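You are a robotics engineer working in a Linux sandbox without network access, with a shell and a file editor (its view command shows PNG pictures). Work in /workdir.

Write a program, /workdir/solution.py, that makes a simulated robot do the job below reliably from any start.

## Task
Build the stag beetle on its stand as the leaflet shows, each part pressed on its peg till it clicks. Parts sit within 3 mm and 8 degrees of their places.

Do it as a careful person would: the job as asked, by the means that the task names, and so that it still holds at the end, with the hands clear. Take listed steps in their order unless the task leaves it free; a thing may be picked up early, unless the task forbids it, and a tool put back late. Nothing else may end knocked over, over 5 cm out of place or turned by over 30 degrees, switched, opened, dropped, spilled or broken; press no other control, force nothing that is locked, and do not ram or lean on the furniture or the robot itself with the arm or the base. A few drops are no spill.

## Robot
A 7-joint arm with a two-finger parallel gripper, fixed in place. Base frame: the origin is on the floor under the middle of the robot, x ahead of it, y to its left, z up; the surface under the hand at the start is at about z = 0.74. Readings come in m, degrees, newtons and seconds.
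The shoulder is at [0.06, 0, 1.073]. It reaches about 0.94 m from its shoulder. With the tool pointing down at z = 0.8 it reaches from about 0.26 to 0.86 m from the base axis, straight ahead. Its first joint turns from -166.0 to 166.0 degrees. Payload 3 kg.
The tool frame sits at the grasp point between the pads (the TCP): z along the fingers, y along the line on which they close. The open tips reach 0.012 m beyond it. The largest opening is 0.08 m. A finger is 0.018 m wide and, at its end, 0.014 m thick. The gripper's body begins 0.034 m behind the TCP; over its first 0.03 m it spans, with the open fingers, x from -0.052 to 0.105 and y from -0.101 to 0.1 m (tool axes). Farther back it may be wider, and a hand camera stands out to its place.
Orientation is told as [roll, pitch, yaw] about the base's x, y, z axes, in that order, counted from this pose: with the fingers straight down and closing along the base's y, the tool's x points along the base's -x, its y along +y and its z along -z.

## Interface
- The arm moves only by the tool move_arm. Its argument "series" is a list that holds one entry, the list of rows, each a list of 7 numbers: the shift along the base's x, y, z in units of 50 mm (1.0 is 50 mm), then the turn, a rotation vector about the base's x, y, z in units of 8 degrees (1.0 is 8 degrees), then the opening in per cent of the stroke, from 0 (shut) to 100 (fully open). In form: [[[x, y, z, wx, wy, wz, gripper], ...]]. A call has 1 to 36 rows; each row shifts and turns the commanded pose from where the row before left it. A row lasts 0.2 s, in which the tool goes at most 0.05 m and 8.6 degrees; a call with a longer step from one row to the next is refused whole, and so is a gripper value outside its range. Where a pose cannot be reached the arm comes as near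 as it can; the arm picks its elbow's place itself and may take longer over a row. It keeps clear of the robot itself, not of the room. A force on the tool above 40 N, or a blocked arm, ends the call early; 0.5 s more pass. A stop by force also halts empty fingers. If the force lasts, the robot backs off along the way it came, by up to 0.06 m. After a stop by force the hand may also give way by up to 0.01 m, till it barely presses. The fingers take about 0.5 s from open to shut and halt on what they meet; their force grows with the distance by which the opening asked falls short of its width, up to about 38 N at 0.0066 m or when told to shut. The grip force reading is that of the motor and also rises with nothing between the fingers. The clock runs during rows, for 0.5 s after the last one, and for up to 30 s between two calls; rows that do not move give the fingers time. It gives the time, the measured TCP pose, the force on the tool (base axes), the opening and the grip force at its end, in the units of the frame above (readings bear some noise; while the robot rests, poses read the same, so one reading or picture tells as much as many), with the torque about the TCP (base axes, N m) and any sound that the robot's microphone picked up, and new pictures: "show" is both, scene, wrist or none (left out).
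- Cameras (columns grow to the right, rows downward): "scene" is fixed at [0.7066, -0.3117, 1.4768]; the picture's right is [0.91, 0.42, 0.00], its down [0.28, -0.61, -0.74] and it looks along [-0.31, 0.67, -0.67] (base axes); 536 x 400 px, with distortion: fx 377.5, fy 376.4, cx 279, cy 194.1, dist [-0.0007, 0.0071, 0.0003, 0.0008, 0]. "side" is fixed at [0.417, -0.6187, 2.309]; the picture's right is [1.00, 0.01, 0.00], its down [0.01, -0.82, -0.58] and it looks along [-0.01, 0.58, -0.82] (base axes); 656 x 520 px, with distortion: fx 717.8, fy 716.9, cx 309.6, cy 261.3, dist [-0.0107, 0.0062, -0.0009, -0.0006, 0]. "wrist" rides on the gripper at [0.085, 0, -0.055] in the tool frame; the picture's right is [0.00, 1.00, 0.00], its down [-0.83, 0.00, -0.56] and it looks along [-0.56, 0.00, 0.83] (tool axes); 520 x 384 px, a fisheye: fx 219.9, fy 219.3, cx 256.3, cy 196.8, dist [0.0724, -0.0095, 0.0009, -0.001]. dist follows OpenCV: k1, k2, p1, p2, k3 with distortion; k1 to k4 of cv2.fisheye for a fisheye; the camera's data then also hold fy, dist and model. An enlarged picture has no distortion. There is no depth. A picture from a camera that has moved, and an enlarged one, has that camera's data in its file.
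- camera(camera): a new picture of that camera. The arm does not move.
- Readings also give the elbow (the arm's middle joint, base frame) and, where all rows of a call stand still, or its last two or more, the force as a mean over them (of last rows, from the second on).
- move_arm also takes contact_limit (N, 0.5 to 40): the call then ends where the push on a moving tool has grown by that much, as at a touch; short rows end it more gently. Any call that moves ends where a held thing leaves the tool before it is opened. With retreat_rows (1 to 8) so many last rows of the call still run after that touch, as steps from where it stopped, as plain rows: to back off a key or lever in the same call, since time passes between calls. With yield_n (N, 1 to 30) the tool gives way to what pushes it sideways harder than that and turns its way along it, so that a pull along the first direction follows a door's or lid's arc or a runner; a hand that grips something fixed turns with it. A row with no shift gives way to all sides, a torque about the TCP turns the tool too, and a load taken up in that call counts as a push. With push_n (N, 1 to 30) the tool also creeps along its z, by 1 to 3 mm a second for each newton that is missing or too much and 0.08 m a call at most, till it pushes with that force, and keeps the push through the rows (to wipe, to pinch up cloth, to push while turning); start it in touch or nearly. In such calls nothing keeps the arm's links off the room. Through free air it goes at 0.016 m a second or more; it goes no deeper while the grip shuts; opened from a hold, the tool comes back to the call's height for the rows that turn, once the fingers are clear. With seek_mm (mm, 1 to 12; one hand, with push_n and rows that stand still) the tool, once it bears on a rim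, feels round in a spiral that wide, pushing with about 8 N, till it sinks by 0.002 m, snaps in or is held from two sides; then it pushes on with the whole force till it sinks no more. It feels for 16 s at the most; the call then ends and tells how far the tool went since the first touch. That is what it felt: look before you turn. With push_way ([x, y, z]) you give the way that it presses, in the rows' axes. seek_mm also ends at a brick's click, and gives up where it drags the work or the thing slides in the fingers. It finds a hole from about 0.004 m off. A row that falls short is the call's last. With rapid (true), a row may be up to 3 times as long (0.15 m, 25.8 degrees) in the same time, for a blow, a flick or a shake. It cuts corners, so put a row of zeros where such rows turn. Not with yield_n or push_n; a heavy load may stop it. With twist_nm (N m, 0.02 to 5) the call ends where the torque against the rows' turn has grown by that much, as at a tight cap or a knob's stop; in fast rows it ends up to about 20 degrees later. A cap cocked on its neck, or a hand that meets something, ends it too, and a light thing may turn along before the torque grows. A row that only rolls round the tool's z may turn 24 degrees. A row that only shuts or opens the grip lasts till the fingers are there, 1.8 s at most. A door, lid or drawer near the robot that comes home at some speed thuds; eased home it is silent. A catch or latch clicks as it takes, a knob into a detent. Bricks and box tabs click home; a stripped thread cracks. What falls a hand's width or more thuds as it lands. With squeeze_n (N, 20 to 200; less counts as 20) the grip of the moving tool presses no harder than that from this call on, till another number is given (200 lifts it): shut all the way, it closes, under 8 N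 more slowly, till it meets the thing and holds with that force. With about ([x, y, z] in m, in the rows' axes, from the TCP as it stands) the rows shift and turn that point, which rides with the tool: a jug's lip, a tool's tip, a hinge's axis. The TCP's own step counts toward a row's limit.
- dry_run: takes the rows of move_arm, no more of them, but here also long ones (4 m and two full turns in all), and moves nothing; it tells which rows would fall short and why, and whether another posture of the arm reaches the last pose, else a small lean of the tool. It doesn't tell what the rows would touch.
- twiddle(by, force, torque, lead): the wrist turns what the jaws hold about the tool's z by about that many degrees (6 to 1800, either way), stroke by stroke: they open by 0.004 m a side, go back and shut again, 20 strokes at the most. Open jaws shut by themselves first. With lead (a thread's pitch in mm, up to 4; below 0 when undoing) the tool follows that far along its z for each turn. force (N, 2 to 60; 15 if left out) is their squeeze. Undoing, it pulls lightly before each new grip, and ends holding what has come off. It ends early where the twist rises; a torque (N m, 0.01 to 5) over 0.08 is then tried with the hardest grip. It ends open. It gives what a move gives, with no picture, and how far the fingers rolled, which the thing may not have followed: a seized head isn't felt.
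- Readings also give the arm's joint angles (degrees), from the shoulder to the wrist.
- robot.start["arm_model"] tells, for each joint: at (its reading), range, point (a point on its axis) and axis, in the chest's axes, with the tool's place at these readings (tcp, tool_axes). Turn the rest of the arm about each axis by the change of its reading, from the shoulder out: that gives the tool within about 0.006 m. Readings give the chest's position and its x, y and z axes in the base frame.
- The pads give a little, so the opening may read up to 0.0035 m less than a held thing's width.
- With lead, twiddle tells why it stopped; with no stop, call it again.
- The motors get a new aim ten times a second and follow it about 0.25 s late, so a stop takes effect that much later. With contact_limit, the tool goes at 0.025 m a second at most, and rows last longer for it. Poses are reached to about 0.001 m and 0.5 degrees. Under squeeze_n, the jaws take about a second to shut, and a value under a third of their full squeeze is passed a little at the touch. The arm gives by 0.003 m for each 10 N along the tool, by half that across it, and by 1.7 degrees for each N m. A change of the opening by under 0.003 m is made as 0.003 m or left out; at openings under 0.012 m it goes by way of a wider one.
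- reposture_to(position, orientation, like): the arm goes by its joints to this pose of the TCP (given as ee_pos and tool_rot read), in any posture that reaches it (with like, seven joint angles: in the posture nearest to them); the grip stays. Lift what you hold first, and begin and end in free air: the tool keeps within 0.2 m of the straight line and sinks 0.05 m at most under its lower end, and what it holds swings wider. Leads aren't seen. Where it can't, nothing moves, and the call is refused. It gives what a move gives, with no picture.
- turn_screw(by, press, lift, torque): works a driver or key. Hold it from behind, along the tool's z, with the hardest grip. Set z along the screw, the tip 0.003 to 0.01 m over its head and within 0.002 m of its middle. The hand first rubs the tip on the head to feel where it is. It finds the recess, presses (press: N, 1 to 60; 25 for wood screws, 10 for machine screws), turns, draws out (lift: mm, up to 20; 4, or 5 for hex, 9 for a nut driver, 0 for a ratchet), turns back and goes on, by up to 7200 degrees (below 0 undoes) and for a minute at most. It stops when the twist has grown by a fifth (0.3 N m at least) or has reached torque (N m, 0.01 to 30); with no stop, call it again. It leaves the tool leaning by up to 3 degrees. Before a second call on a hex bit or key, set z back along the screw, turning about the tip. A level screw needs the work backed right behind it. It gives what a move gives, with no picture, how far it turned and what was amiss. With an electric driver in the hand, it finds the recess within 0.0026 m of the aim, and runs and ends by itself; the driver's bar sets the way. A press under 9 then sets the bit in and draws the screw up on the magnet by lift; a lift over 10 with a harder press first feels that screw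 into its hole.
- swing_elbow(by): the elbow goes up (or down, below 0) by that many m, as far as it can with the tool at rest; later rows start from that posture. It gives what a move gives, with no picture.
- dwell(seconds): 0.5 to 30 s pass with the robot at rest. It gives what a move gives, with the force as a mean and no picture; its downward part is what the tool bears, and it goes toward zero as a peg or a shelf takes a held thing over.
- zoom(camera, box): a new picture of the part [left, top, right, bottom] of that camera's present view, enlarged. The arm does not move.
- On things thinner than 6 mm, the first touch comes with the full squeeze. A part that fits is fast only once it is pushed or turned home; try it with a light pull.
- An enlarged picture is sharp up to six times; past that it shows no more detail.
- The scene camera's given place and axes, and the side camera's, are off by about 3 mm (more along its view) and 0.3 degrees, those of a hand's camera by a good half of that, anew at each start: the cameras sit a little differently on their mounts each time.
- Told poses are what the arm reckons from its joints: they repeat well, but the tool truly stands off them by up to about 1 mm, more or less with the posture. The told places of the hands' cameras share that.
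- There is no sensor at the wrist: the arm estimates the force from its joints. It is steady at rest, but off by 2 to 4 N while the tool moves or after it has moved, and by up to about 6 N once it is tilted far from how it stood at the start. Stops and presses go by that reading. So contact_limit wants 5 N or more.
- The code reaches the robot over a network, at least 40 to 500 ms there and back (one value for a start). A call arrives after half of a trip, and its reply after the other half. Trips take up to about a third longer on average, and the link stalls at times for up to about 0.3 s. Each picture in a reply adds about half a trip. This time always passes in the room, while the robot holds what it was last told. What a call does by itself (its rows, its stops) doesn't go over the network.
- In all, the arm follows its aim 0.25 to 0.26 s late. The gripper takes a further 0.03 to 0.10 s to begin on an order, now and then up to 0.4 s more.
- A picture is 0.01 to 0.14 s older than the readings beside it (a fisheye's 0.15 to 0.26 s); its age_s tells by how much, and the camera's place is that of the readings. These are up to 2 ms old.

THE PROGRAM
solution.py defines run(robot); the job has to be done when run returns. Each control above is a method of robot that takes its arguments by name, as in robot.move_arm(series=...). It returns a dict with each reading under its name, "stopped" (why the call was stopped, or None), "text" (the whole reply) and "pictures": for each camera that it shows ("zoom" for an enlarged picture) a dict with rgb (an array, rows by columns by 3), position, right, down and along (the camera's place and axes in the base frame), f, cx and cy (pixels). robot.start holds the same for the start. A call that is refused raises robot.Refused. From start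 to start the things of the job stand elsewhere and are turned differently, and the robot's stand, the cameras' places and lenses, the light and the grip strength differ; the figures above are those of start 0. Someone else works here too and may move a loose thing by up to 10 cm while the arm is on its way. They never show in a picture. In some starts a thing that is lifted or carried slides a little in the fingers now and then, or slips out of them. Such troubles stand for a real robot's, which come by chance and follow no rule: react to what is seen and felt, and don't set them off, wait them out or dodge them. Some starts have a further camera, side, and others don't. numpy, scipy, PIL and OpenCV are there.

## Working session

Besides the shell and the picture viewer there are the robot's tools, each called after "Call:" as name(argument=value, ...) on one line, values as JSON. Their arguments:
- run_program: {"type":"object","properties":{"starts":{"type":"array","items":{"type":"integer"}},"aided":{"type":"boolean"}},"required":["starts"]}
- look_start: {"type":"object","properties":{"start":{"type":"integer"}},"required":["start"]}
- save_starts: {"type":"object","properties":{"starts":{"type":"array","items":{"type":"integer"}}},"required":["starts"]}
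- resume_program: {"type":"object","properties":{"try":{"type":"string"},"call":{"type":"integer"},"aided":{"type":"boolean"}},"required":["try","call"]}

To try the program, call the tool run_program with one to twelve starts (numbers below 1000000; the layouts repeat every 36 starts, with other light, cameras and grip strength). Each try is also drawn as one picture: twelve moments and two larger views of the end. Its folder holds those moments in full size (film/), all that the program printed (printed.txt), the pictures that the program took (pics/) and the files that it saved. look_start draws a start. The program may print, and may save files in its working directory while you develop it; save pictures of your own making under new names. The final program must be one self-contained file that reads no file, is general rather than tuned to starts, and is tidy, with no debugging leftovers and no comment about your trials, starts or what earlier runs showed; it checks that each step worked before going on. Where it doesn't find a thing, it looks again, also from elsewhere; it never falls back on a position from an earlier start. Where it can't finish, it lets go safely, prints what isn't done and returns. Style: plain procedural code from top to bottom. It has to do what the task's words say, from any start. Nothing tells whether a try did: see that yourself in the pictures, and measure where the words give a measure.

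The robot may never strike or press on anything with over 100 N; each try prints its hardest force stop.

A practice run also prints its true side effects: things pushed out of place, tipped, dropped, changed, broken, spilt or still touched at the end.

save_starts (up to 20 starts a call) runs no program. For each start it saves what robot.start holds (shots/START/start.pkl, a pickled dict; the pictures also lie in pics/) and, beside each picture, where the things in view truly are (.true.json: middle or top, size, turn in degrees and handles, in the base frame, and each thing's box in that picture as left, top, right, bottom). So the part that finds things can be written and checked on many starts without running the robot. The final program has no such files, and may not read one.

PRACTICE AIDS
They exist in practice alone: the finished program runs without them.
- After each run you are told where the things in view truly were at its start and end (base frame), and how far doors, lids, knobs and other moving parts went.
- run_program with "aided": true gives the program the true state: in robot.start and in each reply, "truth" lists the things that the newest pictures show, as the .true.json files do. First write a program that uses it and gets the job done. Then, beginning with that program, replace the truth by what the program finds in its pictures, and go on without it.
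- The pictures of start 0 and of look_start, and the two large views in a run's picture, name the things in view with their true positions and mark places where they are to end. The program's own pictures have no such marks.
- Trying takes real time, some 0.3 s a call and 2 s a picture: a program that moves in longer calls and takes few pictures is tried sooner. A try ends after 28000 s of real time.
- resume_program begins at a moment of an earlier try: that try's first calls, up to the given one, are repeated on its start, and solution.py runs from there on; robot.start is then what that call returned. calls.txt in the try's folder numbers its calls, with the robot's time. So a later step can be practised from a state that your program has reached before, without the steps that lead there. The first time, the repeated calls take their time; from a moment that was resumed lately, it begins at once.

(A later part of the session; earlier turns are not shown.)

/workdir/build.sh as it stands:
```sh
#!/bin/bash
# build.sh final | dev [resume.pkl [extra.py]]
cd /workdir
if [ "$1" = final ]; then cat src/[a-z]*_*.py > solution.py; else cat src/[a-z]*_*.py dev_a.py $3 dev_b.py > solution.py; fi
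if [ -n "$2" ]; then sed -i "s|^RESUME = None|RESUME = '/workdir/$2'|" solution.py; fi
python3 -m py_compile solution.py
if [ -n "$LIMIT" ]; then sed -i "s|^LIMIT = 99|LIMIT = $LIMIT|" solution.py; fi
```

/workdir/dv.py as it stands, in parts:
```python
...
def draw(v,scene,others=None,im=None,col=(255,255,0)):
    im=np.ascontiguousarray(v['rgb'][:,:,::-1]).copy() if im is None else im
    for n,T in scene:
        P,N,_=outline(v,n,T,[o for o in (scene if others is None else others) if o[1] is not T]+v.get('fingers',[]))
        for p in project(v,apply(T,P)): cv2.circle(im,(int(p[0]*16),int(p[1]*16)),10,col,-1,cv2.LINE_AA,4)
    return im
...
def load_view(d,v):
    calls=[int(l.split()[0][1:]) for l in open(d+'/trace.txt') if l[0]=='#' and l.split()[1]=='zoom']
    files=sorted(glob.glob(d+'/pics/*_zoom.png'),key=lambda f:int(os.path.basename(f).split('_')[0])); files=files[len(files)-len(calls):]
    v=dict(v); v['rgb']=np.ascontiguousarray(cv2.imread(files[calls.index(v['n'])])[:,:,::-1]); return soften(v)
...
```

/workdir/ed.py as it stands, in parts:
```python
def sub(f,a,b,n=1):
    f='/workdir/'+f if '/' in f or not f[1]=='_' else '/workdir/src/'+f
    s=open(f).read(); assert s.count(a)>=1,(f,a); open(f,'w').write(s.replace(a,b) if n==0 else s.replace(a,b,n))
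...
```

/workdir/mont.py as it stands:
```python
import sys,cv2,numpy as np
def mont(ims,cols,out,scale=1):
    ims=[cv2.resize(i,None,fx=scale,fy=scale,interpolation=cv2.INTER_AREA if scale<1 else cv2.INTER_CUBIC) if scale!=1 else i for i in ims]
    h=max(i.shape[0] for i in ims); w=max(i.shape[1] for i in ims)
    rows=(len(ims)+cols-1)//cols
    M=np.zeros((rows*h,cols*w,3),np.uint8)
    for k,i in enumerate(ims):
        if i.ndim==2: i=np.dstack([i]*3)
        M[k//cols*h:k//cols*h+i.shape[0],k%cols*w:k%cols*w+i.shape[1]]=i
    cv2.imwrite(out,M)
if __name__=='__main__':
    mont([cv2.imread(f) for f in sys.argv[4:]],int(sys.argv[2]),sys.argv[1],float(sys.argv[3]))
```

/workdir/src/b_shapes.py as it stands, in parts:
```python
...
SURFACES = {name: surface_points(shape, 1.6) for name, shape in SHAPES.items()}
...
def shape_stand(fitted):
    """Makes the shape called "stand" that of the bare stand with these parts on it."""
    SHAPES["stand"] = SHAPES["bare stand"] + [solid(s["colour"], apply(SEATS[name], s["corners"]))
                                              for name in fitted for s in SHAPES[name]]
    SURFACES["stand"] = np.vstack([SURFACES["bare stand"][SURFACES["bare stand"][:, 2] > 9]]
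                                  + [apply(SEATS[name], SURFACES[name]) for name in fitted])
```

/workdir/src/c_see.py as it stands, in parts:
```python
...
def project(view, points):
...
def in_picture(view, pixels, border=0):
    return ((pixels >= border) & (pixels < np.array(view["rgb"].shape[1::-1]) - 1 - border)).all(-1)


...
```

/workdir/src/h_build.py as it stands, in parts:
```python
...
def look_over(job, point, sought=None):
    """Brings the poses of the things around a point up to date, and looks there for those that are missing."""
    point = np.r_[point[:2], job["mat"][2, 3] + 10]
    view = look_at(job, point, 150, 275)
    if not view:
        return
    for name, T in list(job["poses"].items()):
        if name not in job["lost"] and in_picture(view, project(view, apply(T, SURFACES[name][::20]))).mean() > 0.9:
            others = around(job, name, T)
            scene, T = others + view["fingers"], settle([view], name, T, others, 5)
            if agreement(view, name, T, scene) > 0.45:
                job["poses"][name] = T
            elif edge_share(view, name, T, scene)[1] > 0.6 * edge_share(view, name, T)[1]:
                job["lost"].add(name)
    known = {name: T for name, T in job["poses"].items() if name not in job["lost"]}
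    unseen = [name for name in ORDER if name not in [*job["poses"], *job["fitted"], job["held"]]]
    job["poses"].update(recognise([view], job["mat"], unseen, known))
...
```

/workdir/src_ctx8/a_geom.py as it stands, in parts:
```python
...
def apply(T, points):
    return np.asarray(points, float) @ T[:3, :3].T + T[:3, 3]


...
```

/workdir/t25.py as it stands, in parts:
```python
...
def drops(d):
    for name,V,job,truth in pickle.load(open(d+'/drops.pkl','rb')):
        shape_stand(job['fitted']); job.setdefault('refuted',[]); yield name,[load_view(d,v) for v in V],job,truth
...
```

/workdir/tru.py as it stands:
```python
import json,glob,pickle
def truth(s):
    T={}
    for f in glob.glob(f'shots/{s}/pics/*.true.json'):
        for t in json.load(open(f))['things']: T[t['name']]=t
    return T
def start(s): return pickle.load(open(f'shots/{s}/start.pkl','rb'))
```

```bash
cd /workdir && cat dev_a.py dev_b.py tr.py | head -150
```

```text
import pickle, time as _time, sys as _sys, traceback as _tb
_LOG = open("trace.txt", "w"); _FITS = []; _J = {}; _T0 = _time.time()
def dlog(*a):
    print(*a, file=_LOG, flush=True)
def _r(a, n=1):
    return np.round(np.asarray(a, float), n).tolist()
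class Spy:
    def __init__(self, robot):
        self._r = robot; self.start = robot.start; self.Refused = robot.Refused; self.n = _J.get("n", 0); self.truth = {}
    def __getattr__(self, name):
        def call(**kw):
            r = getattr(self._r, name)(**kw); self.n += 1
            f = _sys._getframe(1); chain = []
            while f and len(chain) < 4 and f.f_code.co_name != "run":
                if f.f_code.co_name not in ("move", "wrapped", "<listcomp>"): chain.append(f.f_code.co_name)
                f = f.f_back
            s = f"#{self.n} {'' if name == 'move_arm' else name} {'<'.join(chain[:2])}"
            if "series" in kw: s += f" r{len(kw['series'][0])}" + "".join(f" {k[:1]}{v}" for k, v in kw.items() if k != "series")
            if "ee_pos" in r and name != "zoom":
                s += f" t{r['t']:.0f} p{_r(np.array(r['ee_pos']) * 1e3)} F{_r(r.get('mean force', r['wrist_force']), 0)} w{r['grip_width'] * 1e3:.1f}"
                if "travel" in chain: s += f" q{[int(q) for q in r['joint angles']]}"
            if r.get("heard"): s += f" HEARD {r['heard']}"
            if r["stopped"]: s += f" STOP {str(r['stopped'])[:70]}"
            if "out of reach" in r["text"]: s += " OUTOFREACH"
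            for p in r.get("pictures", {}).values(): p["n"] = self.n
            for t in r.get("truth", []):
                now = (*np.round(np.array(t["centre"]) * 1e3).astype(int).tolist(), int(t["yaw"]), t["tilt"]); old = self.truth.get(t["name"], now)
                if np.abs(np.subtract(now, old)).max() > 1: s += f" [{t['name']} {now}]"
                if np.abs(np.subtract(now, old)).max() > 1 or t["name"] not in self.truth: self.truth[t["name"]] = now
            dlog(s.replace(", ", ","))
            return r
        return call
def _light(v):
    return {k: x for k, x in v.items() if k not in ("rgb", "soft")}
def _wrap(fname, after=None, before=None):
    f = globals()[fname]
    def wrapped(*a, **k):
        if before: before(*a, **k)
        out = f(*a, **k)
        if after: after(out, *a, **k)
        return out
    globals()[fname] = wrapped
def _refit(out, views, name, T, others, pivot, spread, search=None, coarse=0):
    if coarse or spread[0] == 4 or spread == (1, 1, 0.01, 0.01, 0.01, 0.01): return
    D = inverse(pivot) @ out @ inverse(T) @ pivot
    _FITS.append(([_light(v) for v in views], name, T, others, pivot, spread, search, out, list(_J["job"]["fitted"])))
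    dlog(f"    fit{len(_FITS) - 1} {name} {_r(D[:3, 3], 2)} {_r(rotation_of(D))} share {edge_share(views[-1], name, out, [*others, *views[-1]['fingers']])[0]:.2f}".replace(", ", ","))
def _work(job, name):
    _J["job"] = job
    dlog(f"== {name} real{_time.time() - _T0:.0f}s lost{sorted(job['lost'])} call{job['robot'].n}")
    pickle.dump({**job, "robot": None, "n": job["robot"].n}, open(f"job{job['robot'].n}.pkl", "wb")) if SAVE else 0
    pickle.dump(_FITS, open("fits.pkl", "wb"))
def _gr(job, name, grip, *a):
    _J["job"] = job; U = grip["pose"] @ DOWN
    dlog(f"  {_sys._getframe(2).f_code.co_name}: {name} {tuple(_r(grip['key'][1:]))} lean{rotation_of(pose(yaw=-yaw_of(U)) @ U)[1]:.0f} cost{grip['cost']:.0f} at{_r(apply(inverse(job['mat']), apply(job['poses'][name], middle_of(name))), 0)}")
def _sight(out, job, name, radius, pitch=0):
    D = inverse(job["poses"]["stand"] @ SEATS[name]) @ job["tool"] @ job["in hand"]; G = job["in hand"] @ job["grip"]["pose"]
    dlog(f"    sight {bool(out)} rel{_r(D[:3, 3])}{_r(rotation_of(D))} grip{_r(G[:3, 3])}{_r(rotation_of(G))}".replace(", ", ","))
SAVE = True
_wrap("refit", _refit); _wrap("work_on", before=_work); _wrap("close_in", before=_gr); _wrap("sight", _sight); _wrap("measure_hold", lambda out, *a: dlog(f"    hold {out:.2f}"))
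_wrap("survey", lambda out, job: dlog("survey", out, [n for n in ORDER if n not in job["poses"]], "table", _r(job["mat"][2, 3], 2), "corr", _r(job["correction"][:3, 3]), _r(rotation_of(job["correction"]), 2)))
_wrap("level_stand", lambda out, job, *a: dlog("    levels", _r(job["levels"][-1], 2), _r(job["mat"][2, 3], 2), "stand", _r(job["stand levels"][-1], 2), _r(job["poses"]["stand"][2, 3], 2)))
_wrap("look_over", lambda out, job, *p: dlog("  look_over lost", sorted(job["lost"])))
_wrap("travel", lambda out, job, *a, **k: out or dlog("  TRAVEL FAILED"))
_wrap("lower_onto_peg", lambda out, *a: out or dlog("  LOWER FAILED"))
_wrap("seen_on_peg", lambda out, *a: out or dlog("  NOT SEEN ON PEG"))
_wrap("take_hold", lambda out, *a: out or dlog("  HOLD FAILED"))
_wrap("relocate", lambda out, job, name, g: dlog("  relocate", name, out))
def _lr(H):
    U = H @ DOWN; y = U[:3, 1]; roll = np.degrees(np.arcsin(y[2]))
    return round(rotation_of(twist(turn=(-roll, 0, 0)) @ pose(yaw=-np.degrees(np.arctan2(-y[0], y[1]))) @ U)[1]), round(roll)
_DROPS = []
def _seek(out, job, name, views, point):
    dlog(f"  seek {name} {out[0]:.2f} at{_r(apply(out[1], middle_of(name)), 0)} tilt{tilt_of(out[1]):.0f} truth{job['robot'].truth.get(name) or job['robot'].truth.get('beetle ' + name)}".replace(", ", ","))
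    _DROPS.append((name, [_light(v) for v in views], {**job, "robot": None, "poses": dict(job["poses"]), "lost": set(job["lost"]), "fitted": list(job["fitted"])}, dict(job["robot"].truth)))
    pickle.dump(_DROPS, open("drops.pkl", "wb"))
_wrap("seek", _seek)
_wrap("set_upright", lambda out, job, name: out or dlog("  NO WAY TO SET UPRIGHT", name))
_wrap("lay_down", before=lambda job, spot: tilt_of(spot) > 1 and dlog(f"  tumble w{job['grip']['width']:.0f} from{_lr(job['source'] @ job['grip']['pose'])} to{_lr(spot @ job['grip']['pose'])} tilt{tilt_of(spot):.0f}".replace(", ", ",")))
LIMIT = 99
def _limit(job, name):
    if len(job["fitted"]) >= _J.setdefault("first", len(job["fitted"])) + LIMIT: raise SystemError("limit")
_wrap("work_on", before=_limit)
RESUME = None
if RESUME:
    _J.update(pickle.load(open(RESUME, "rb")))
    def begin(robot):
        job = {"on peg": None, "misses": 0, "guesses": {}, "refuted": [], **_J, "robot": robot}; shape_stand(job["fitted"]); return job
    def survey(job):
        return True
    _find = find
    def find(job, name):
        return name in job["fitted"] or _find(job, name)
_run = globals().get("_run", run)
def run(robot):
    try:
        _run(Spy(robot))
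    except Exception:
        dlog(_tb.format_exc()); print(_tb.format_exc()[-200:])
    pickle.dump(_FITS, open("fits.pkl", "wb")); dlog(f"end real{_time.time() - _T0:.0f}s")
# tr.py rundir [-a] | rundir from to [-f] : compact digest of a trace (only eventful parts unless -a)
import sys,re
d=sys.argv[1]; L=re.sub(r'np.float64\((.*?)\)',r'\1',open(d+'/trace.txt').read()).split('\n')
if len(sys.argv)>3:
    a,b=int(sys.argv[2]),int(sys.argv[3]); n=0
    for l in L:
        if l.startswith('#'): n=int(l.split()[0][1:])
        if a<=n<=b and ' zoom ' not in l and 'levels' not in l and ('-f' in sys.argv or not l.startswith('    fit')): print(re.sub(r'STOP stopped in row (\d+): the force on the tool changed by as much as was aske?',r'CONTACT\1',l).replace('.0,',',').replace('.0]',']').replace('beetle ','')[:200])
    sys.exit()
out=''; last=None
for l in L:
    if l.startswith('=='):
        name=l.split(' real')[0][3:]; lost=' lost'+l.split('lost')[1].split(' call')[0] if 'lost[]' not in l else ''
        out+=('\n'+name+' #'+l.split('call')[-1]+':' if name!=last else ' |' + (l.split('call')[-1] if 'snap' not in out[-9:] and 'rel[' not in out[-26:] else ''))+lost; last=name
    elif l.startswith('survey') or l.startswith('end'): out+='\n'+l
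    elif l.startswith('    sight'):
        m=re.match(r'    sight (\w+) rel\[(.*?)\]\[(.*?)\] grip\[(.*?)\]\[(.*?)\]',l); z=float(m[2].split(',')[2]); p=float(m[5].split(',')[1])
        if m[1]=='False': out+=' NOSIGHT'
        if z<9.5: out+=f' rel[{m[2]}]'+(f'p{p:.0f}' if abs(p)>5 else '')
    elif l.startswith('    '): pass
    elif l.startswith('  take_hold') or l.startswith('  drag'):
        m=re.match(r'  (\w+): (.*?) \((.*?)\) lean(\S+) cost(\S+)',l); out+=f" {m[1][:4]}({'' if m[2]==last else m[2]+' '}h{float(m[3].split(',')[2]):.0f} l{m[4]})"
    elif l.startswith('  look_over'): out+=' look'
    elif l.startswith('  '): out+=' '+l.strip()
    elif l.startswith('#'):
        n=l.split()[0]
        if 'HEARD' in l: out+=' '+l.split('HEARD ')[1].split(' STOP')[0].split(' [')[0]+(re.search(r'F\[.*?,.*?,(.*?)\.',l)[1] if ' F[' in l else '')
        if 'STOP' in l: out+=f' {n}:'+('contact' if 'changed by as much' in l else l.split('STOP ')[1][17:50])+'@'+l.split()[1].split('<')[0]
        if 'OUTOFREACH' in l: out+=f' {n}:OUTOFREACH'
    elif l.strip(): out+='\n'+l
for l in out.split('\n'):
    if l and ('-a' in sys.argv or not re.fullmatch(r'[a-z ]+ #\d+:( drag\([^)]*\) relocate [a-z ]+ True \|\d+)? take\(h\S+ l\S+\) rel\[\S+\]( \|)? snap\d+( \|)?',l)): print(l[:900])
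```

```bash
cd /workdir && python3 tr.py runs/042_start84 | tail -2 | cut -c1-1500; python3 tr.py runs/042_start84 430 520 | tail -50; tail -5 runs/042_start84/printed.txt
```

```text
right feeler #311: take(h0 l-8) rel[0.4,-0.2,3.3] | NOT SEEN ON PEG |340 NOT SEEN ON PEG |342 lost['right feeler'] TRAVEL FAILED seek right feeler 0.61 at[546.0,22.0,777.0] tilt89 truthNone look drag(h-1 l-0) #359:contact@drag TRAVEL FAILED TRAVEL FAILED seek right feeler 0.69 at[546.0,22.0,776.0] tilt91 truthNone look |366 drag(h-1 l13) TRAVEL FAILED seek right feeler 0.53 at[546.0,21.0,776.0] tilt87 truthNone look |382 drag(h-1 l10) #396:OUTOFREACH TRAVEL FAILED seek right feeler 0.67 at[548.0,20.0,776.0] tilt91 truthNone look |400 drag(h-1 l24) TRAVEL FAILED seek right feeler 0.62 at[548.0,22.0,776.0] tilt86 truthNone look |416 drag(h-1 l4) TRAVEL FAILED seek right feeler 0.45 at[546.0,27.0,776.0] tilt93 truthNone look |432 drag(h-1 l9) seek right feeler 0.64 at[546.0,12.0,775.0] tilt104 truthNone look |449 drag(h-1 l63) TRAVEL FAILED seek right feeler 0.62 at[538.0,-3.0,757.0] tilt89
end real1563s
#480  travel<look_over r8 t1109 p[509.4,-23.9,938.4] F[0,0,1] w0.0 q[10,-1,-20,141,33,50,55]
  seek right feeler 0.53 at[522,-28,758] tilt92 truthNone
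  look_over lost []
== right feeler real1233s lost[] call481
  take_hold: right feeler (2, 1, 0.0) lean-0 cost37 at[110, 24, 18]
#482  travel<close_in r28 t1132 p[523.3,-12.7,830.4] F[-1,-1,1] w19.9 q[9,13,-9,145,4,19,-80]
#484  close_in<take_hold r4 c8 t1135 p[524.8,-11.6,799.9] F[-2,-0,4] w19.9 CONTACT2
#485  rise<back_off r1 t1136 p[524.7,-11.6,799.9] F[-1,-0,1] w19.9
#486  rise<back_off r2 t1136 p[522.7,-11,849.3] F[-1,-0,0] w19.9
#487  travel<look_at r7 t1139 p[534.1,23.5,938] F[-0,-0,0] w19.9 q[25,5,-15,133,-27,56,-47]
  look_over lost []
  HOLD FAILED
== right feeler real1249s lost[] call488
  take_hold: right feeler (2, -1, 0.0) lean-0 cost37 at[110, 24, 18]
#489  travel<close_in r30 t1146 p[524.5,-14,830.8] F[-1,-0,1] w19.9 q[25,14,-24,144,14,20,93]
#491  close_in<take_hold r4 c8 t1149 p[523.7,-15.6,799.2] F[-0,0,2] w20.1 CONTACT2
#492  rise<back_off r1 t1150 p[523.7,-15.7,799.2] F[-0,1,2] w20.1
#493  rise<back_off r2 t1151 p[521.9,-16.2,848.9] F[-1,-1,1] w19.9
#494  travel<look_at r7 t1153 p[509.3,-82.7,938] F[0,0,1] w19.9 q[11,-1,-28,142,36,45,60]
  look_over lost []
  HOLD FAILED
== right feeler real1258s lost[] call495
  take_hold: right feeler (2, 1, 0.0) lean0 cost37 at[111, 23, 18]
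#496  travel<close_in r30 t1161 p[521.7,-12.7,830.1] F[-1,-0,1] w19.9 q[15,13,-15,145,8,19,-82]
#498  close_in<take_hold r4 c8 t1163 p[524.2,-11.3,800] F[-1,0,5] w19.9 CONTACT2
#499  rise<back_off r1 t1164 p[524.1,-11.3,800.1] F[-0,0,2] w19.9
#500  rise<back_off r2 t1165 p[521.1,-10.3,849.4] F[0,-1,1] w19.9
#501  travel<look_at r7 t1167 p[534.6,24.6,938] F[-1,-1,1] w19.9 q[29,5,-19,133,-26,56,-47]
  look_over lost []
  HOLD FAILED
== right feeler real1269s lost[] call502
  take_hold: right feeler (2, -1, 0.0) lean0 cost37 at[110, 24, 18]
#503  travel<close_in r30 t1175 p[522.3,-12.2,830.3] F[0,0,0] w19.9 q[29,14,-27,145,17,19,91]
#505  rise<back_off r1 t1176 p[522.3,-12.2,830.3] F[0,0,0] w19.9
#506  rise<back_off r2 t1177 p[519.8,-11.4,880.2] F[-0,-0,-0] w19.9
#507  travel<look_at r7 t1179 p[508.5,-77.8,938.6] F[-0,0,-0] w19.9 q[22,-2,-39,143,35,45,61]
  TRAVEL FAILED
#509  travel<look_over r6 t1182 p[489.5,-150.2,939] F[0,1,1] w19.9 q[17,0,-43,140,33,50,54]
#511  travel<look_over r8 t1184 p[392.1,-47.3,938.3] F[-0,1,1] w19.9 q[13,-26,-33,165,18,39,73]
#513  travel<look_over r8 t1186 p[524.6,-18.7,938.5] F[-0,1,0] w19.9 q[26,-1,-35,143,38,41,66]
  seek right feeler 0.47 at[522,-25,759] tilt94 truthNone
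  look_over lost []
  HOLD FAILED
== right feeler real1297s lost[] call514
  take_hold: right feeler (2, -1, 0.0) lean0 cost44 at[107, 24, 19]
#515  travel<close_in r9 t1206 p[522.2,-8,827] F[-0,-1,1] w19.9 q[31,16,-29,143,59,24,53]
#517  close_in<take_hold r4 c8 t1208 p[524.6,-8.4,801.1] F[-0,0,1] w19.9 CONTACT2
#518  rise<back_off r1 t1209 p[524.6,-8.4,801.1] F[-1,-1,2] w19.9
#519  rise<back_off r2 t1210 p[520.9,-7,850.4] F[-0,0,0] w19.9
#520  travel<look_at r7 t1212 p[510.8,-75.3,938] F[0,1,1] w19.9 q[24,-2,-41,142,35,45,61]
Not fitted: right feeler, thorax, abdomen, head, neck shield, name plate, left wing, right wing, left wing case, right wing case
```

```bash
cd /workdir && ls runs/042_start84 | head -30 | tr '\n' ' '; ls runs/042_start84/pics | tail -30 | tr '\n' ' '; cat src/e_find.py; cat dv.py | head -70
```

```text
calls.txt drops.pkl film film.png fits.pkl job107.pkl job124.pkl job132.pkl job140.pkl job148.pkl job165.pkl job174.pkl job186.pkl job194.pkl job206.pkl job225.pkl job233.pkl job252.pkl job260.pkl job277.pkl job285.pkl job30.pkl job302.pkl job311.pkl job329.pkl job340.pkl job342.pkl job366.pkl job382.pkl job400.pkl 637_zoom.json 637_zoom.png 639_zoom.json 639_zoom.png 641_zoom.json 641_zoom.png 643_zoom.json 643_zoom.png 646_zoom.json 646_zoom.png 648_zoom.json 648_zoom.png 650_zoom.json 650_zoom.png 652_zoom.json 652_zoom.png 654_zoom.json 654_zoom.png 658_zoom.json 658_zoom.png 660_zoom.json 660_zoom.png 662_zoom.json 662_zoom.png 664_zoom.json 664_zoom.png 666_zoom.json 666_zoom.png 672_zoom.json 672_zoom.png 

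# ---------------------------------------------------------------- recognising parts

# The darkness of the words STAG BEETLE, in cells 1 mm wide and 2 mm high.
LETTERING = ["26353447351482115433411265461472332732332562447100273230",
             "26762149113568149113311176472482401934100560038000193400",
             "34363148225117526435611175373472242832411561047224273240"]


def tones(rgb, white):
    r, g, b = np.moveaxis(np.log(rgb / white + 0.08), -1, 0)
    return np.stack([r - g, g - b, (r + g + b) / 3], -1)


def expose(view, cast):
    """Notes the colour that the mat has in this picture, going by the mat and the wood in it."""
    rgb = cv2.resize(view["rgb"], None, fx=0.2, fy=0.2, interpolation=cv2.INTER_AREA).reshape(-1, 3)
    view["white"] = cast * np.percentile(rgb.mean(1), 80)
    for _ in range(2):
        t = tones(rgb, view["white"])
        level = np.r_[t[(abs(t[:, :2]) < 0.045).all(1), 2] - 0.08,
                      t[(abs(t[:, :2] - PAINTS["wood"][:2]) < 0.07).all(1), 2] + 0.28]
        if len(level) > 100:
            view["white"] = view["white"] * np.exp(np.percentile(level, 60))


def likeness(t, colour):
    alike = 0.8 * (t[..., 2] > 0.17) if colour == "label" else 0
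    for hue_a, hue_b, light, tolerance in [PAINTS[colour], *SHEENS.get(colour, [])]:
        hue = ((t[..., 0] - hue_a) ** 2 + (t[..., 1] - hue_b) ** 2) / tolerance ** 2
        alike = np.maximum(alike, np.exp(-0.5 * hue - 8 * np.maximum(abs(t[..., 2] - light) - 0.2, 0) ** 2))
    return alike


def middle_of(name):
    return (SURFACES[name].max(0) + SURFACES[name].min(0)) / 2


def radius_of(name):
    return np.linalg.norm(SURFACES[name] - middle_of(name), axis=1).max()


def painted_points(view, name, T, others=()):
    """For each colour of the shape, pixels well inside its visible patches."""
    pixels = project(view, apply(T, SURFACES[name]))
    low, high = pixels.min(0).clip(0, 2000), pixels.max(0).clip(1, 2000)
    step = max(np.sqrt(np.prod(high - low)) / 90, 0.5)
    grid = plane_grid(np.arange(low[0], high[0] + step, step), np.arange(low[1], high[1] + step, step))[..., :2]
    depth, colours = first_hit(view, grid.reshape(-1, 2), [(name, T)])
    colours[first_hit(view, grid.reshape(-1, 2), others)[0] < depth] = ""
    patches = {}
    for colour in sorted(set(colours) & set(PAINTS)):
        patch = (colours.reshape(grid.shape[:2]) == colour) & in_picture(view, grid)
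        inside = grid[cv2.erode(patch.astype(np.uint8), np.ones((3, 3)), borderValue=0) > 0]
        if len(inside) > 3:
            patches[colour] = inside
    return patches


def edge_share(view, name, T, others=()):
    """The share of the outline that lies on edges, and the length of outline in view, in mm."""
    scale = view["f"] / np.linalg.norm(apply(T, middle_of(name)) - view["pose"][:3, 3])
    slack = max(0.55 * scale, 1.0)
    points, _, edges, weight = nearest_edges(view, name, T, others, np.ceil(2 * slack))
    miss = np.linalg.norm(project(view, apply(T, points)) - edges, axis=1)
    return np.exp(-0.5 * (miss[weight > 0] / slack) ** 2).sum() / max(len(miss), 1), 3 * len(miss) / scale


def agreement(view, name, T, others=()):
    """How well the picture shows the shape at this pose, from 0 to 1."""
    paint = [likeness(tones(sample(view["rgb"], pixels[None, ::len(pixels) // 500 + 1]), view["white"]), colour).mean()
             for colour, pixels in painted_points(view, name, T, others).items()]
    if not paint:
        return 0.0
    return edge_share(view, name, T, others)[0] * np.sqrt(np.mean(np.minimum(np.array(paint) / 0.6, 1)))


def settle(views, name, T, others=(), reach=7.0):
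    """Fits a shape's place on the table and its turn about the upright, from a pose up to the reach off."""
    middle = pose(*apply(T, middle_of(name)))

    def moved(x):
        return middle @ pose(x[0], x[1], 0, x[2]) @ inverse(middle) @ T

    spread = (reach, reach, reach * 40 / radius_of(name))
    return moved(align(lambda x: [(v, name, moved(x), [*others, *v["fingers"]]) for v in views],
                       spread, (4, 3, 2), spread))


def template(name):
    """The top view as marks: (channel, weight, x, y), where a channel is a colour or an edge's direction."""
    middle = middle_of(name)
    view = {"pose": pose(*middle + (0, 0, 1000)) @ DOWN, "f": 2000.0, "cx": 300, "cy": 300,
            "rgb": np.zeros((600, 600, 3))}
    points, normals, _ = outline(view, name, np.eye(4))
    picked = np.linspace(0, len(points) - 1, 44).astype(int)
    marks = [(np.degrees(np.arctan2(ny, -nx)), 0.5 / 44, *(p - middle)[:2])
             for p, (nx, ny) in zip(points[picked], normals[picked])]
    patches = painted_points(view, name, np.eye(4))
    for colour, pixels in patches.items():
        n = int(np.clip(np.sqrt(len(pixels)) / 2, 6, 18))
        picked = np.random.default_rng(0).choice(len(pixels), n)
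        marks += [(colour, 0.5 / len(patches) / n, (300 - u) / 2, (v - 300) / 2) for u, v in pixels[picked]]
    return marks


def channels(view, points, scene):
    """Maps of each colour's likeness and each edge direction beside the scene, at every second point of a grid."""
    rgb, seen = top_view(view, points)
    pixels = project(view, points[1::3, 1::3])
    hidden = np.isfinite(first_hit(view, pixels.reshape(-1, 2), scene)[0]).reshape(pixels.shape[:2])
    seen &= cv2.resize(hidden.astype(np.uint8), seen.shape[::-1], interpolation=cv2.INTER_NEAREST) == 0
    t = tones(cv2.GaussianBlur(rgb, (0, 0), 0.7), view["white"]).astype(np.float32)
    maps = {colour: cv2.dilate(likeness(t, colour) * seen, np.ones((3, 3))) for colour in PAINTS}
    gx, gy = (cv2.Sobel(t * np.float32([1.5, 1.5, 1]), -1, *d) / 8 for d in ((1, 0), (0, 1)))
    xx, yy, xy = (gx * gx).sum(-1), (gy * gy).sum(-1), (gx * gy).sum(-1)
    strength, direction = np.clip(np.sqrt(xx + yy) / 0.08 - 0.2, 0, 1) * seen, np.arctan2(2 * xy, xx - yy)
    for k in range(12):
        fits = np.exp(6 * (np.cos(direction - np.radians(30 * k)) - 1))
        maps[k] = cv2.dilate((strength * fits).astype(np.float32), np.ones((4, 4)))
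    return {key: np.pad((image[::2, ::2] * 255).astype(np.uint16), 90) for key, image in maps.items()}


def candidates(view, mat, templates, known):
    """For each name, the few (score, pose) at which its top view fits the picture best beside the known things."""
    height, width = view["rgb"].shape[:2]
    ground = ground_behind(view, np.array([(0, 0), (width, 0), (0, height), (width, height)]), mat)
    low, high = np.maximum(ground.min(0), (-680, -230)), np.minimum(ground.max(0), (680, 280))
    found, maps = {name: [] for name in templates}, {}
    if (high - low < 20).any():
        return found
    for name, marks in templates.items():
        level = {"stand": 37, "name plate": 12}.get(name, 18 if name in MIDDLE_PARTS else 7)
        grid = plane_grid(np.arange(low[0], high[0]), np.arange(low[1], high[1]), level)
        if level not in maps:
            maps[level] = channels(view, apply(mat, grid), [*view["fingers"], *known.items()])
        grid = grid[::2, ::2]
        rows, columns = grid.shape[:2]
        peaks = []
        for yaw in range(0, 360, 5 if radius_of(name) > 45 else 8):
            total = np.zeros((rows, columns), np.uint16)
            spots = 90 + np.round(apply(pose(yaw=yaw), [(*m[2:], 0) for m in marks]) / 2).astype(int)
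            for (key, weight, _, _), (u, v, _) in zip(marks, spots):
                key = key if key in PAINTS else round((key + yaw) / 15) % 12
                total += maps[level][key][v:v + rows, u:u + columns] * round(weight * 220)
            for _ in range(2):
                _, score, _, (u, v) = cv2.minMaxLoc(total)
                peaks.append((score / 255 / 220, *grid[v, u, :2], yaw))
                cv2.circle(total, (u, v), 10, 0, -1)
        kept = []
        for peak in sorted(peaks, reverse=True):
            if len(kept) < 4 and all(np.hypot(*np.subtract(peak, k)[1:3]) > 15 or abs(wrap(peak[3] - k[3])) > 25
                                     for k in kept):
                kept.append(peak)
        found[name] = [(score, mat @ pose(x, y, 0, yaw) @ pose(*-middle_of(name)[:2])) for score, x, y, yaw in kept]
    return found


def lettering_match(view, T):
    """How well the name plate's words read the right way up at this pose, from -1 to 1."""
    label = top_view(view, apply(T, plane_grid(np.arange(-30, 30, 0.25), np.arange(5, -5, -0.25), 15)))[0]
    words = np.array([[int(c) for c in row] for row in LETTERING], np.float32).repeat(8, 0).repeat(4, 1)
    return cv2.matchTemplate(cv2.GaussianBlur(-label.sum(-1), (0, 0), 1.5), words, cv2.TM_CCOEFF_NORMED).max()


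def readable(views, name, T):
    """The pose, turned about if that makes the name plate's words read the right way up."""
    if name != "name plate" or tilt_of(T) > 20:
        return T
    return max(T, T @ pose(yaw=180), key=lambda U: max(lettering_match(view, U) for view in views))


def overlap(name, T, other, U):
    """Whether two things would lie in the same place."""
    if np.linalg.norm(apply(T, middle_of(name)) - apply(U, middle_of(other))) > radius_of(name) + radius_of(other):
        return False
    a, b = ({*map(tuple, apply(V, SURFACES[n])[:, :2] // 3)} for n, V in ((name, T), (other, U)))
    return len(a & b) > 0.4 * min(len(a), len(b))


def recognise(views, mat, names, known):
    """The poses of those named things that the pictures show, apart from where the known things lie."""
    rough, templates = {name: [] for name in names}, {name: template(name) for name in names}
    for view in views:
        for name, found in candidates(view, mat, templates, known).items():
            rough[name] += [(score, T, view) for score, T in found]
    rated = []
    for name in names:
        free = [c for c in rough[name] if not any(overlap(name, c[1], *thing) for thing in known.items())]
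        for _, T, view in sorted(free, key=lambda c: -c[0])[:8]:
            T = settle([view], name, T)
            rated.append((agreement(view, name, T, view["fingers"]), name, T))
    poses = {}
    for score, name, T in sorted(rated, key=lambda r: -r[0]):
        if score > 0.45 and name not in poses and not any(overlap(name, T, *thing) for thing in poses.items()):
            poses[name] = readable(views, name, T)
    return poses
import glob,pickle,time,sys,os
for f in sorted(glob.glob('/workdir/src/[a-z]*_*.py')): exec(compile(open(f).read(),f,'exec'))
from mont import mont
import tru
ORIGIN={'right front leg':(-33.6,-32),'right middle leg':(-45.3,24),'right hind leg':(-30.4,48.4),'right feeler':(-12.5,-14.7),'right jaw':(-7.3,-32.5),'right wing':(-56,18),'right wing case':(-49.5,-9.5),'abdomen':(0,5.3),'head':(0,-9.2),'neck shield':(0,0.7),'thorax':(0,-0.9)}
for k,v in list(ORIGIN.items()):
    if k.startswith('right'): ORIGIN['left'+k[5:]]=(-v[0],v[1])
def true_poses(T):
    out={}
    for t in (T.values() if isinstance(T,dict) else T):
        n=t['name'].replace('beetle ','')
        if n in SHAPES: out[n]=pose(t['centre'][0]*1e3,t['centre'][1]*1e3,t['foot_top_z'][0]*1e3,t['yaw'])@pose(*ORIGIN.get(n,(0,0)))
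    return out
def soften(v):
    v['soft']=np.sqrt(cv2.GaussianBlur(v['rgb'].astype(np.float32),(0,0),0.8)+25); return v
def surveys():
    for f in sorted(glob.glob('runs/01[34]_start*/log.pkl')):
        s=int(f.split('start')[1].split('/')[0]); mat,L=pickle.load(open(f,'rb'))
        yield s,mat,[soften(v) for t,v in L if t=='survey'],[soften(v) for t,v in L if t=='stand']
def draw(v,scene,others=None,im=None,col=(255,255,0)):
    im=np.ascontiguousarray(v['rgb'][:,:,::-1]).copy() if im is None else im
    for n,T in scene:
        P,N,_=outline(v,n,T,[o for o in (scene if others is None else others) if o[1] is not T]+v.get('fingers',[]))
        for p in project(v,apply(T,P)): cv2.circle(im,(int(p[0]*16),int(p[1]*16)),10,col,-1,cv2.LINE_AA,4)
    return im
def get_cast(mat,V):
    g=apply(mat,plane_grid(np.arange(-410,411,5),np.arange(-140,141,5)))
    w=np.median(np.vstack([(lambda r,s:(r/r.mean(-1,keepdims=True))[s&(r.max(-1)<250)])(*top_view(v,g)) for v in V]),0)
    return w/w.mean()
def crop(v,n,T,size=220,others=[],text=''):
    px=project(v,apply(T,SURFACES[n])); c=(px.max(0)+px.min(0))/2; h=max(np.ptp(px,axis=0))/2*1.25; k=size/2/h
    M=np.array([[k,0,size/2-k*c[0]],[0,k,size/2-k*c[1]]]); im=cv2.warpAffine(np.ascontiguousarray(v['rgb'][:,:,::-1]),M,(size,size),flags=cv2.INTER_CUBIC)
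    P,N,_=outline(v,n,T,list(others)+v.get('fingers',[]))
    for p in project(v,apply(T,P))*k+M[:,2]: cv2.circle(im,(int(p[0]*16),int(p[1]*16)),12,(255,255,0),-1,cv2.LINE_AA,4)
    cv2.putText(im,text,(2,12),0,.42,(0,0,255)); return im
def calib(views,S):
    def setup(x): return [({**v,'pose':v['pose']@twist(x[:3],x[3:6])},'stand',S@pose(*x[6:]),v['fingers']) for v in views]
    x=align(setup,(2,2,2,.2,.2,.2,4,4,1,2),(14,10,7,5,3,2,2)); return x,[edge_share(*it)[0] for it in setup(x)]
def oldsets(name):
    out=[]
    for f in ('cal7.pkl','cal7b.pkl','cal16.pkl'):
        L,T,x=pickle.load(open(f,'rb')); P=true_poses(T)
        if name not in P: continue
        V=[]
        for l in L:
            if l[0].replace('beetle ','')==name:
                v=view_of(l[1]['pictures']['zoom']); v['pose']=v['pose']@twist(x[:3],x[3:6]); v['fingers']=[]
                if in_picture(v,project(v,apply(P[name],middle_of(name))),60): V.append(v)
        if V: out.append((V,raised(P[name],x[9]-740)))
    return out
def jobs(pat='runs/016_start*/log.pkl'):
    for f in sorted(glob.glob(pat)):
        job,(V,E)=pickle.load(open(f,'rb'))
        for v in V+[v for e in E for v in e]: soften(v)
        yield int(f.split('start')[1].split('/')[0]),job,V,E
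def plan_view(job,extra=(),text=''):
    C=apply(inverse(job['mat']),np.vstack([job['room'],things_as_points(job),*extra])); C=C[np.argsort(C[:,2])]
    im=np.zeros((480,1400,3),np.uint8); col=cv2.applyColorMap((np.clip(C[:,2]/150+.08,0,1)*255).astype(np.uint8)[:,None],cv2.COLORMAP_TURBO)[:,0]
    u=(C[:,0]+700).astype(int); w=(280-C[:,1]).astype(int); m=(u>=0)&(u<1399)&(w>=0)&(w<479)
    for du in (0,1):
        for dv in (0,1): im[w[m]+dv,u[m]+du]=col[m]
    cv2.putText(im,text,(2,14),0,.5,(255,255,255)); return im
shape_stand([])
def load_view(d,v):
    calls=[int(l.split()[0][1:]) for l in open(d+'/trace.txt') if l[0]=='#' and l.split()[1]=='zoom']
    files=sorted(glob.glob(d+'/pics/*_zoom.png'),key=lambda f:int(os.path.basename(f).split('_')[0])); files=files[len(files)-len(calls):]
    v=dict(v); v['rgb']=np.ascontiguousarray(cv2.imread(files[calls.index(v['n'])])[:,:,::-1]); return soften(v)
def load_fit(d,F,k):
    V,name,T,others,pivot,spread,search,out,fitted=F[k]; shape_stand(fitted)
    return [load_view(d,v) for v in V],name,T,others,pivot,spread,search,out
```

```bash
cd /workdir && cat > t44.py <<'E'
exec(open('dv.py').read())
d=sys.argv[1]; D=pickle.load(open(d+'/drops.pkl','rb'))
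ims=[]
for k in sys.argv[2:]:
    name,V,job,tr=D[int(k)]; shape_stand(job['fitted']); v=load_view(d,V[0])
    im=draw(v,[(n,T) for n,T in job['poses'].items() if n in('stand',name)]); ims.append(cv2.resize(im,None,fx=640/im.shape[1],fy=640/im.shape[1],interpolation=cv2.INTER_AREA)); print(k,v['n'],len(D), in_picture(v, project(v, apply(job['poses']['stand'], SURFACES['stand'][::20]))).mean())
h=max(i.shape[0] for i in ims); cv2.imwrite('v/a.png',np.hstack([np.pad(i,((0,h-i.shape[0]),(0,0),(0,0))) for i in ims]))
E
python3 t44.py runs/042_start84 0 9
```

```text
0 344 15 0.8756050338818974
9 508 15 0.8257502420135527
```

View /workdir/v/a.png

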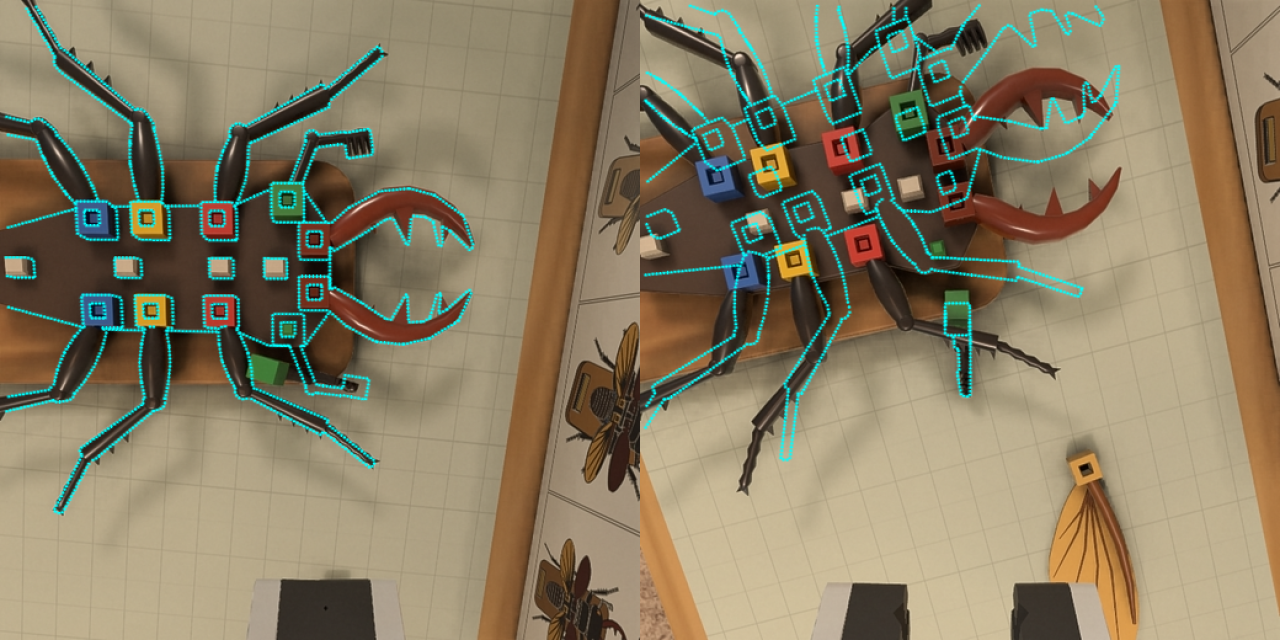

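```bash
cd /workdir && cat > e1.py <<'E'
from ed import *
sub('src/h_build.py','''        if name not in job["lost"] and in_picture(view, project(view, apply(T, SURFACES[name][::20]))).mean() > 0.9:
''','''        shown = in_picture(view, project(view, apply(T, SURFACES[name][::20]))).mean()
        if name not in job["lost"] and shown > (0.55 if name == "stand" else 0.9):
''')
E
cat ed.py | head -20; python3 e1.py && ./build.sh dev; cp -r src src_ctx10
```

```text
def sub(f,a,b,n=1):
    f='/workdir/'+f if '/' in f or not f[1]=='_' else '/workdir/src/'+f
    s=open(f).read(); assert s.count(a)>=1,(f,a); open(f,'w').write(s.replace(a,b) if n==0 else s.replace(a,b,n))
def redef(f,name,new):
    import re
    f='/workdir/src/'+f; s=open(f).read(); m=re.search(r'^def '+name+r'\(.*?(?=^\S|\Z)',s[0:],re.S|re.M)
    i=m.start(); k=re.search(r'\n\n\n(?=\S)|\n*\Z',s[i:]); open(f,'w').write(s[:i]+new.strip('\n')+s[i+k.start():])
```

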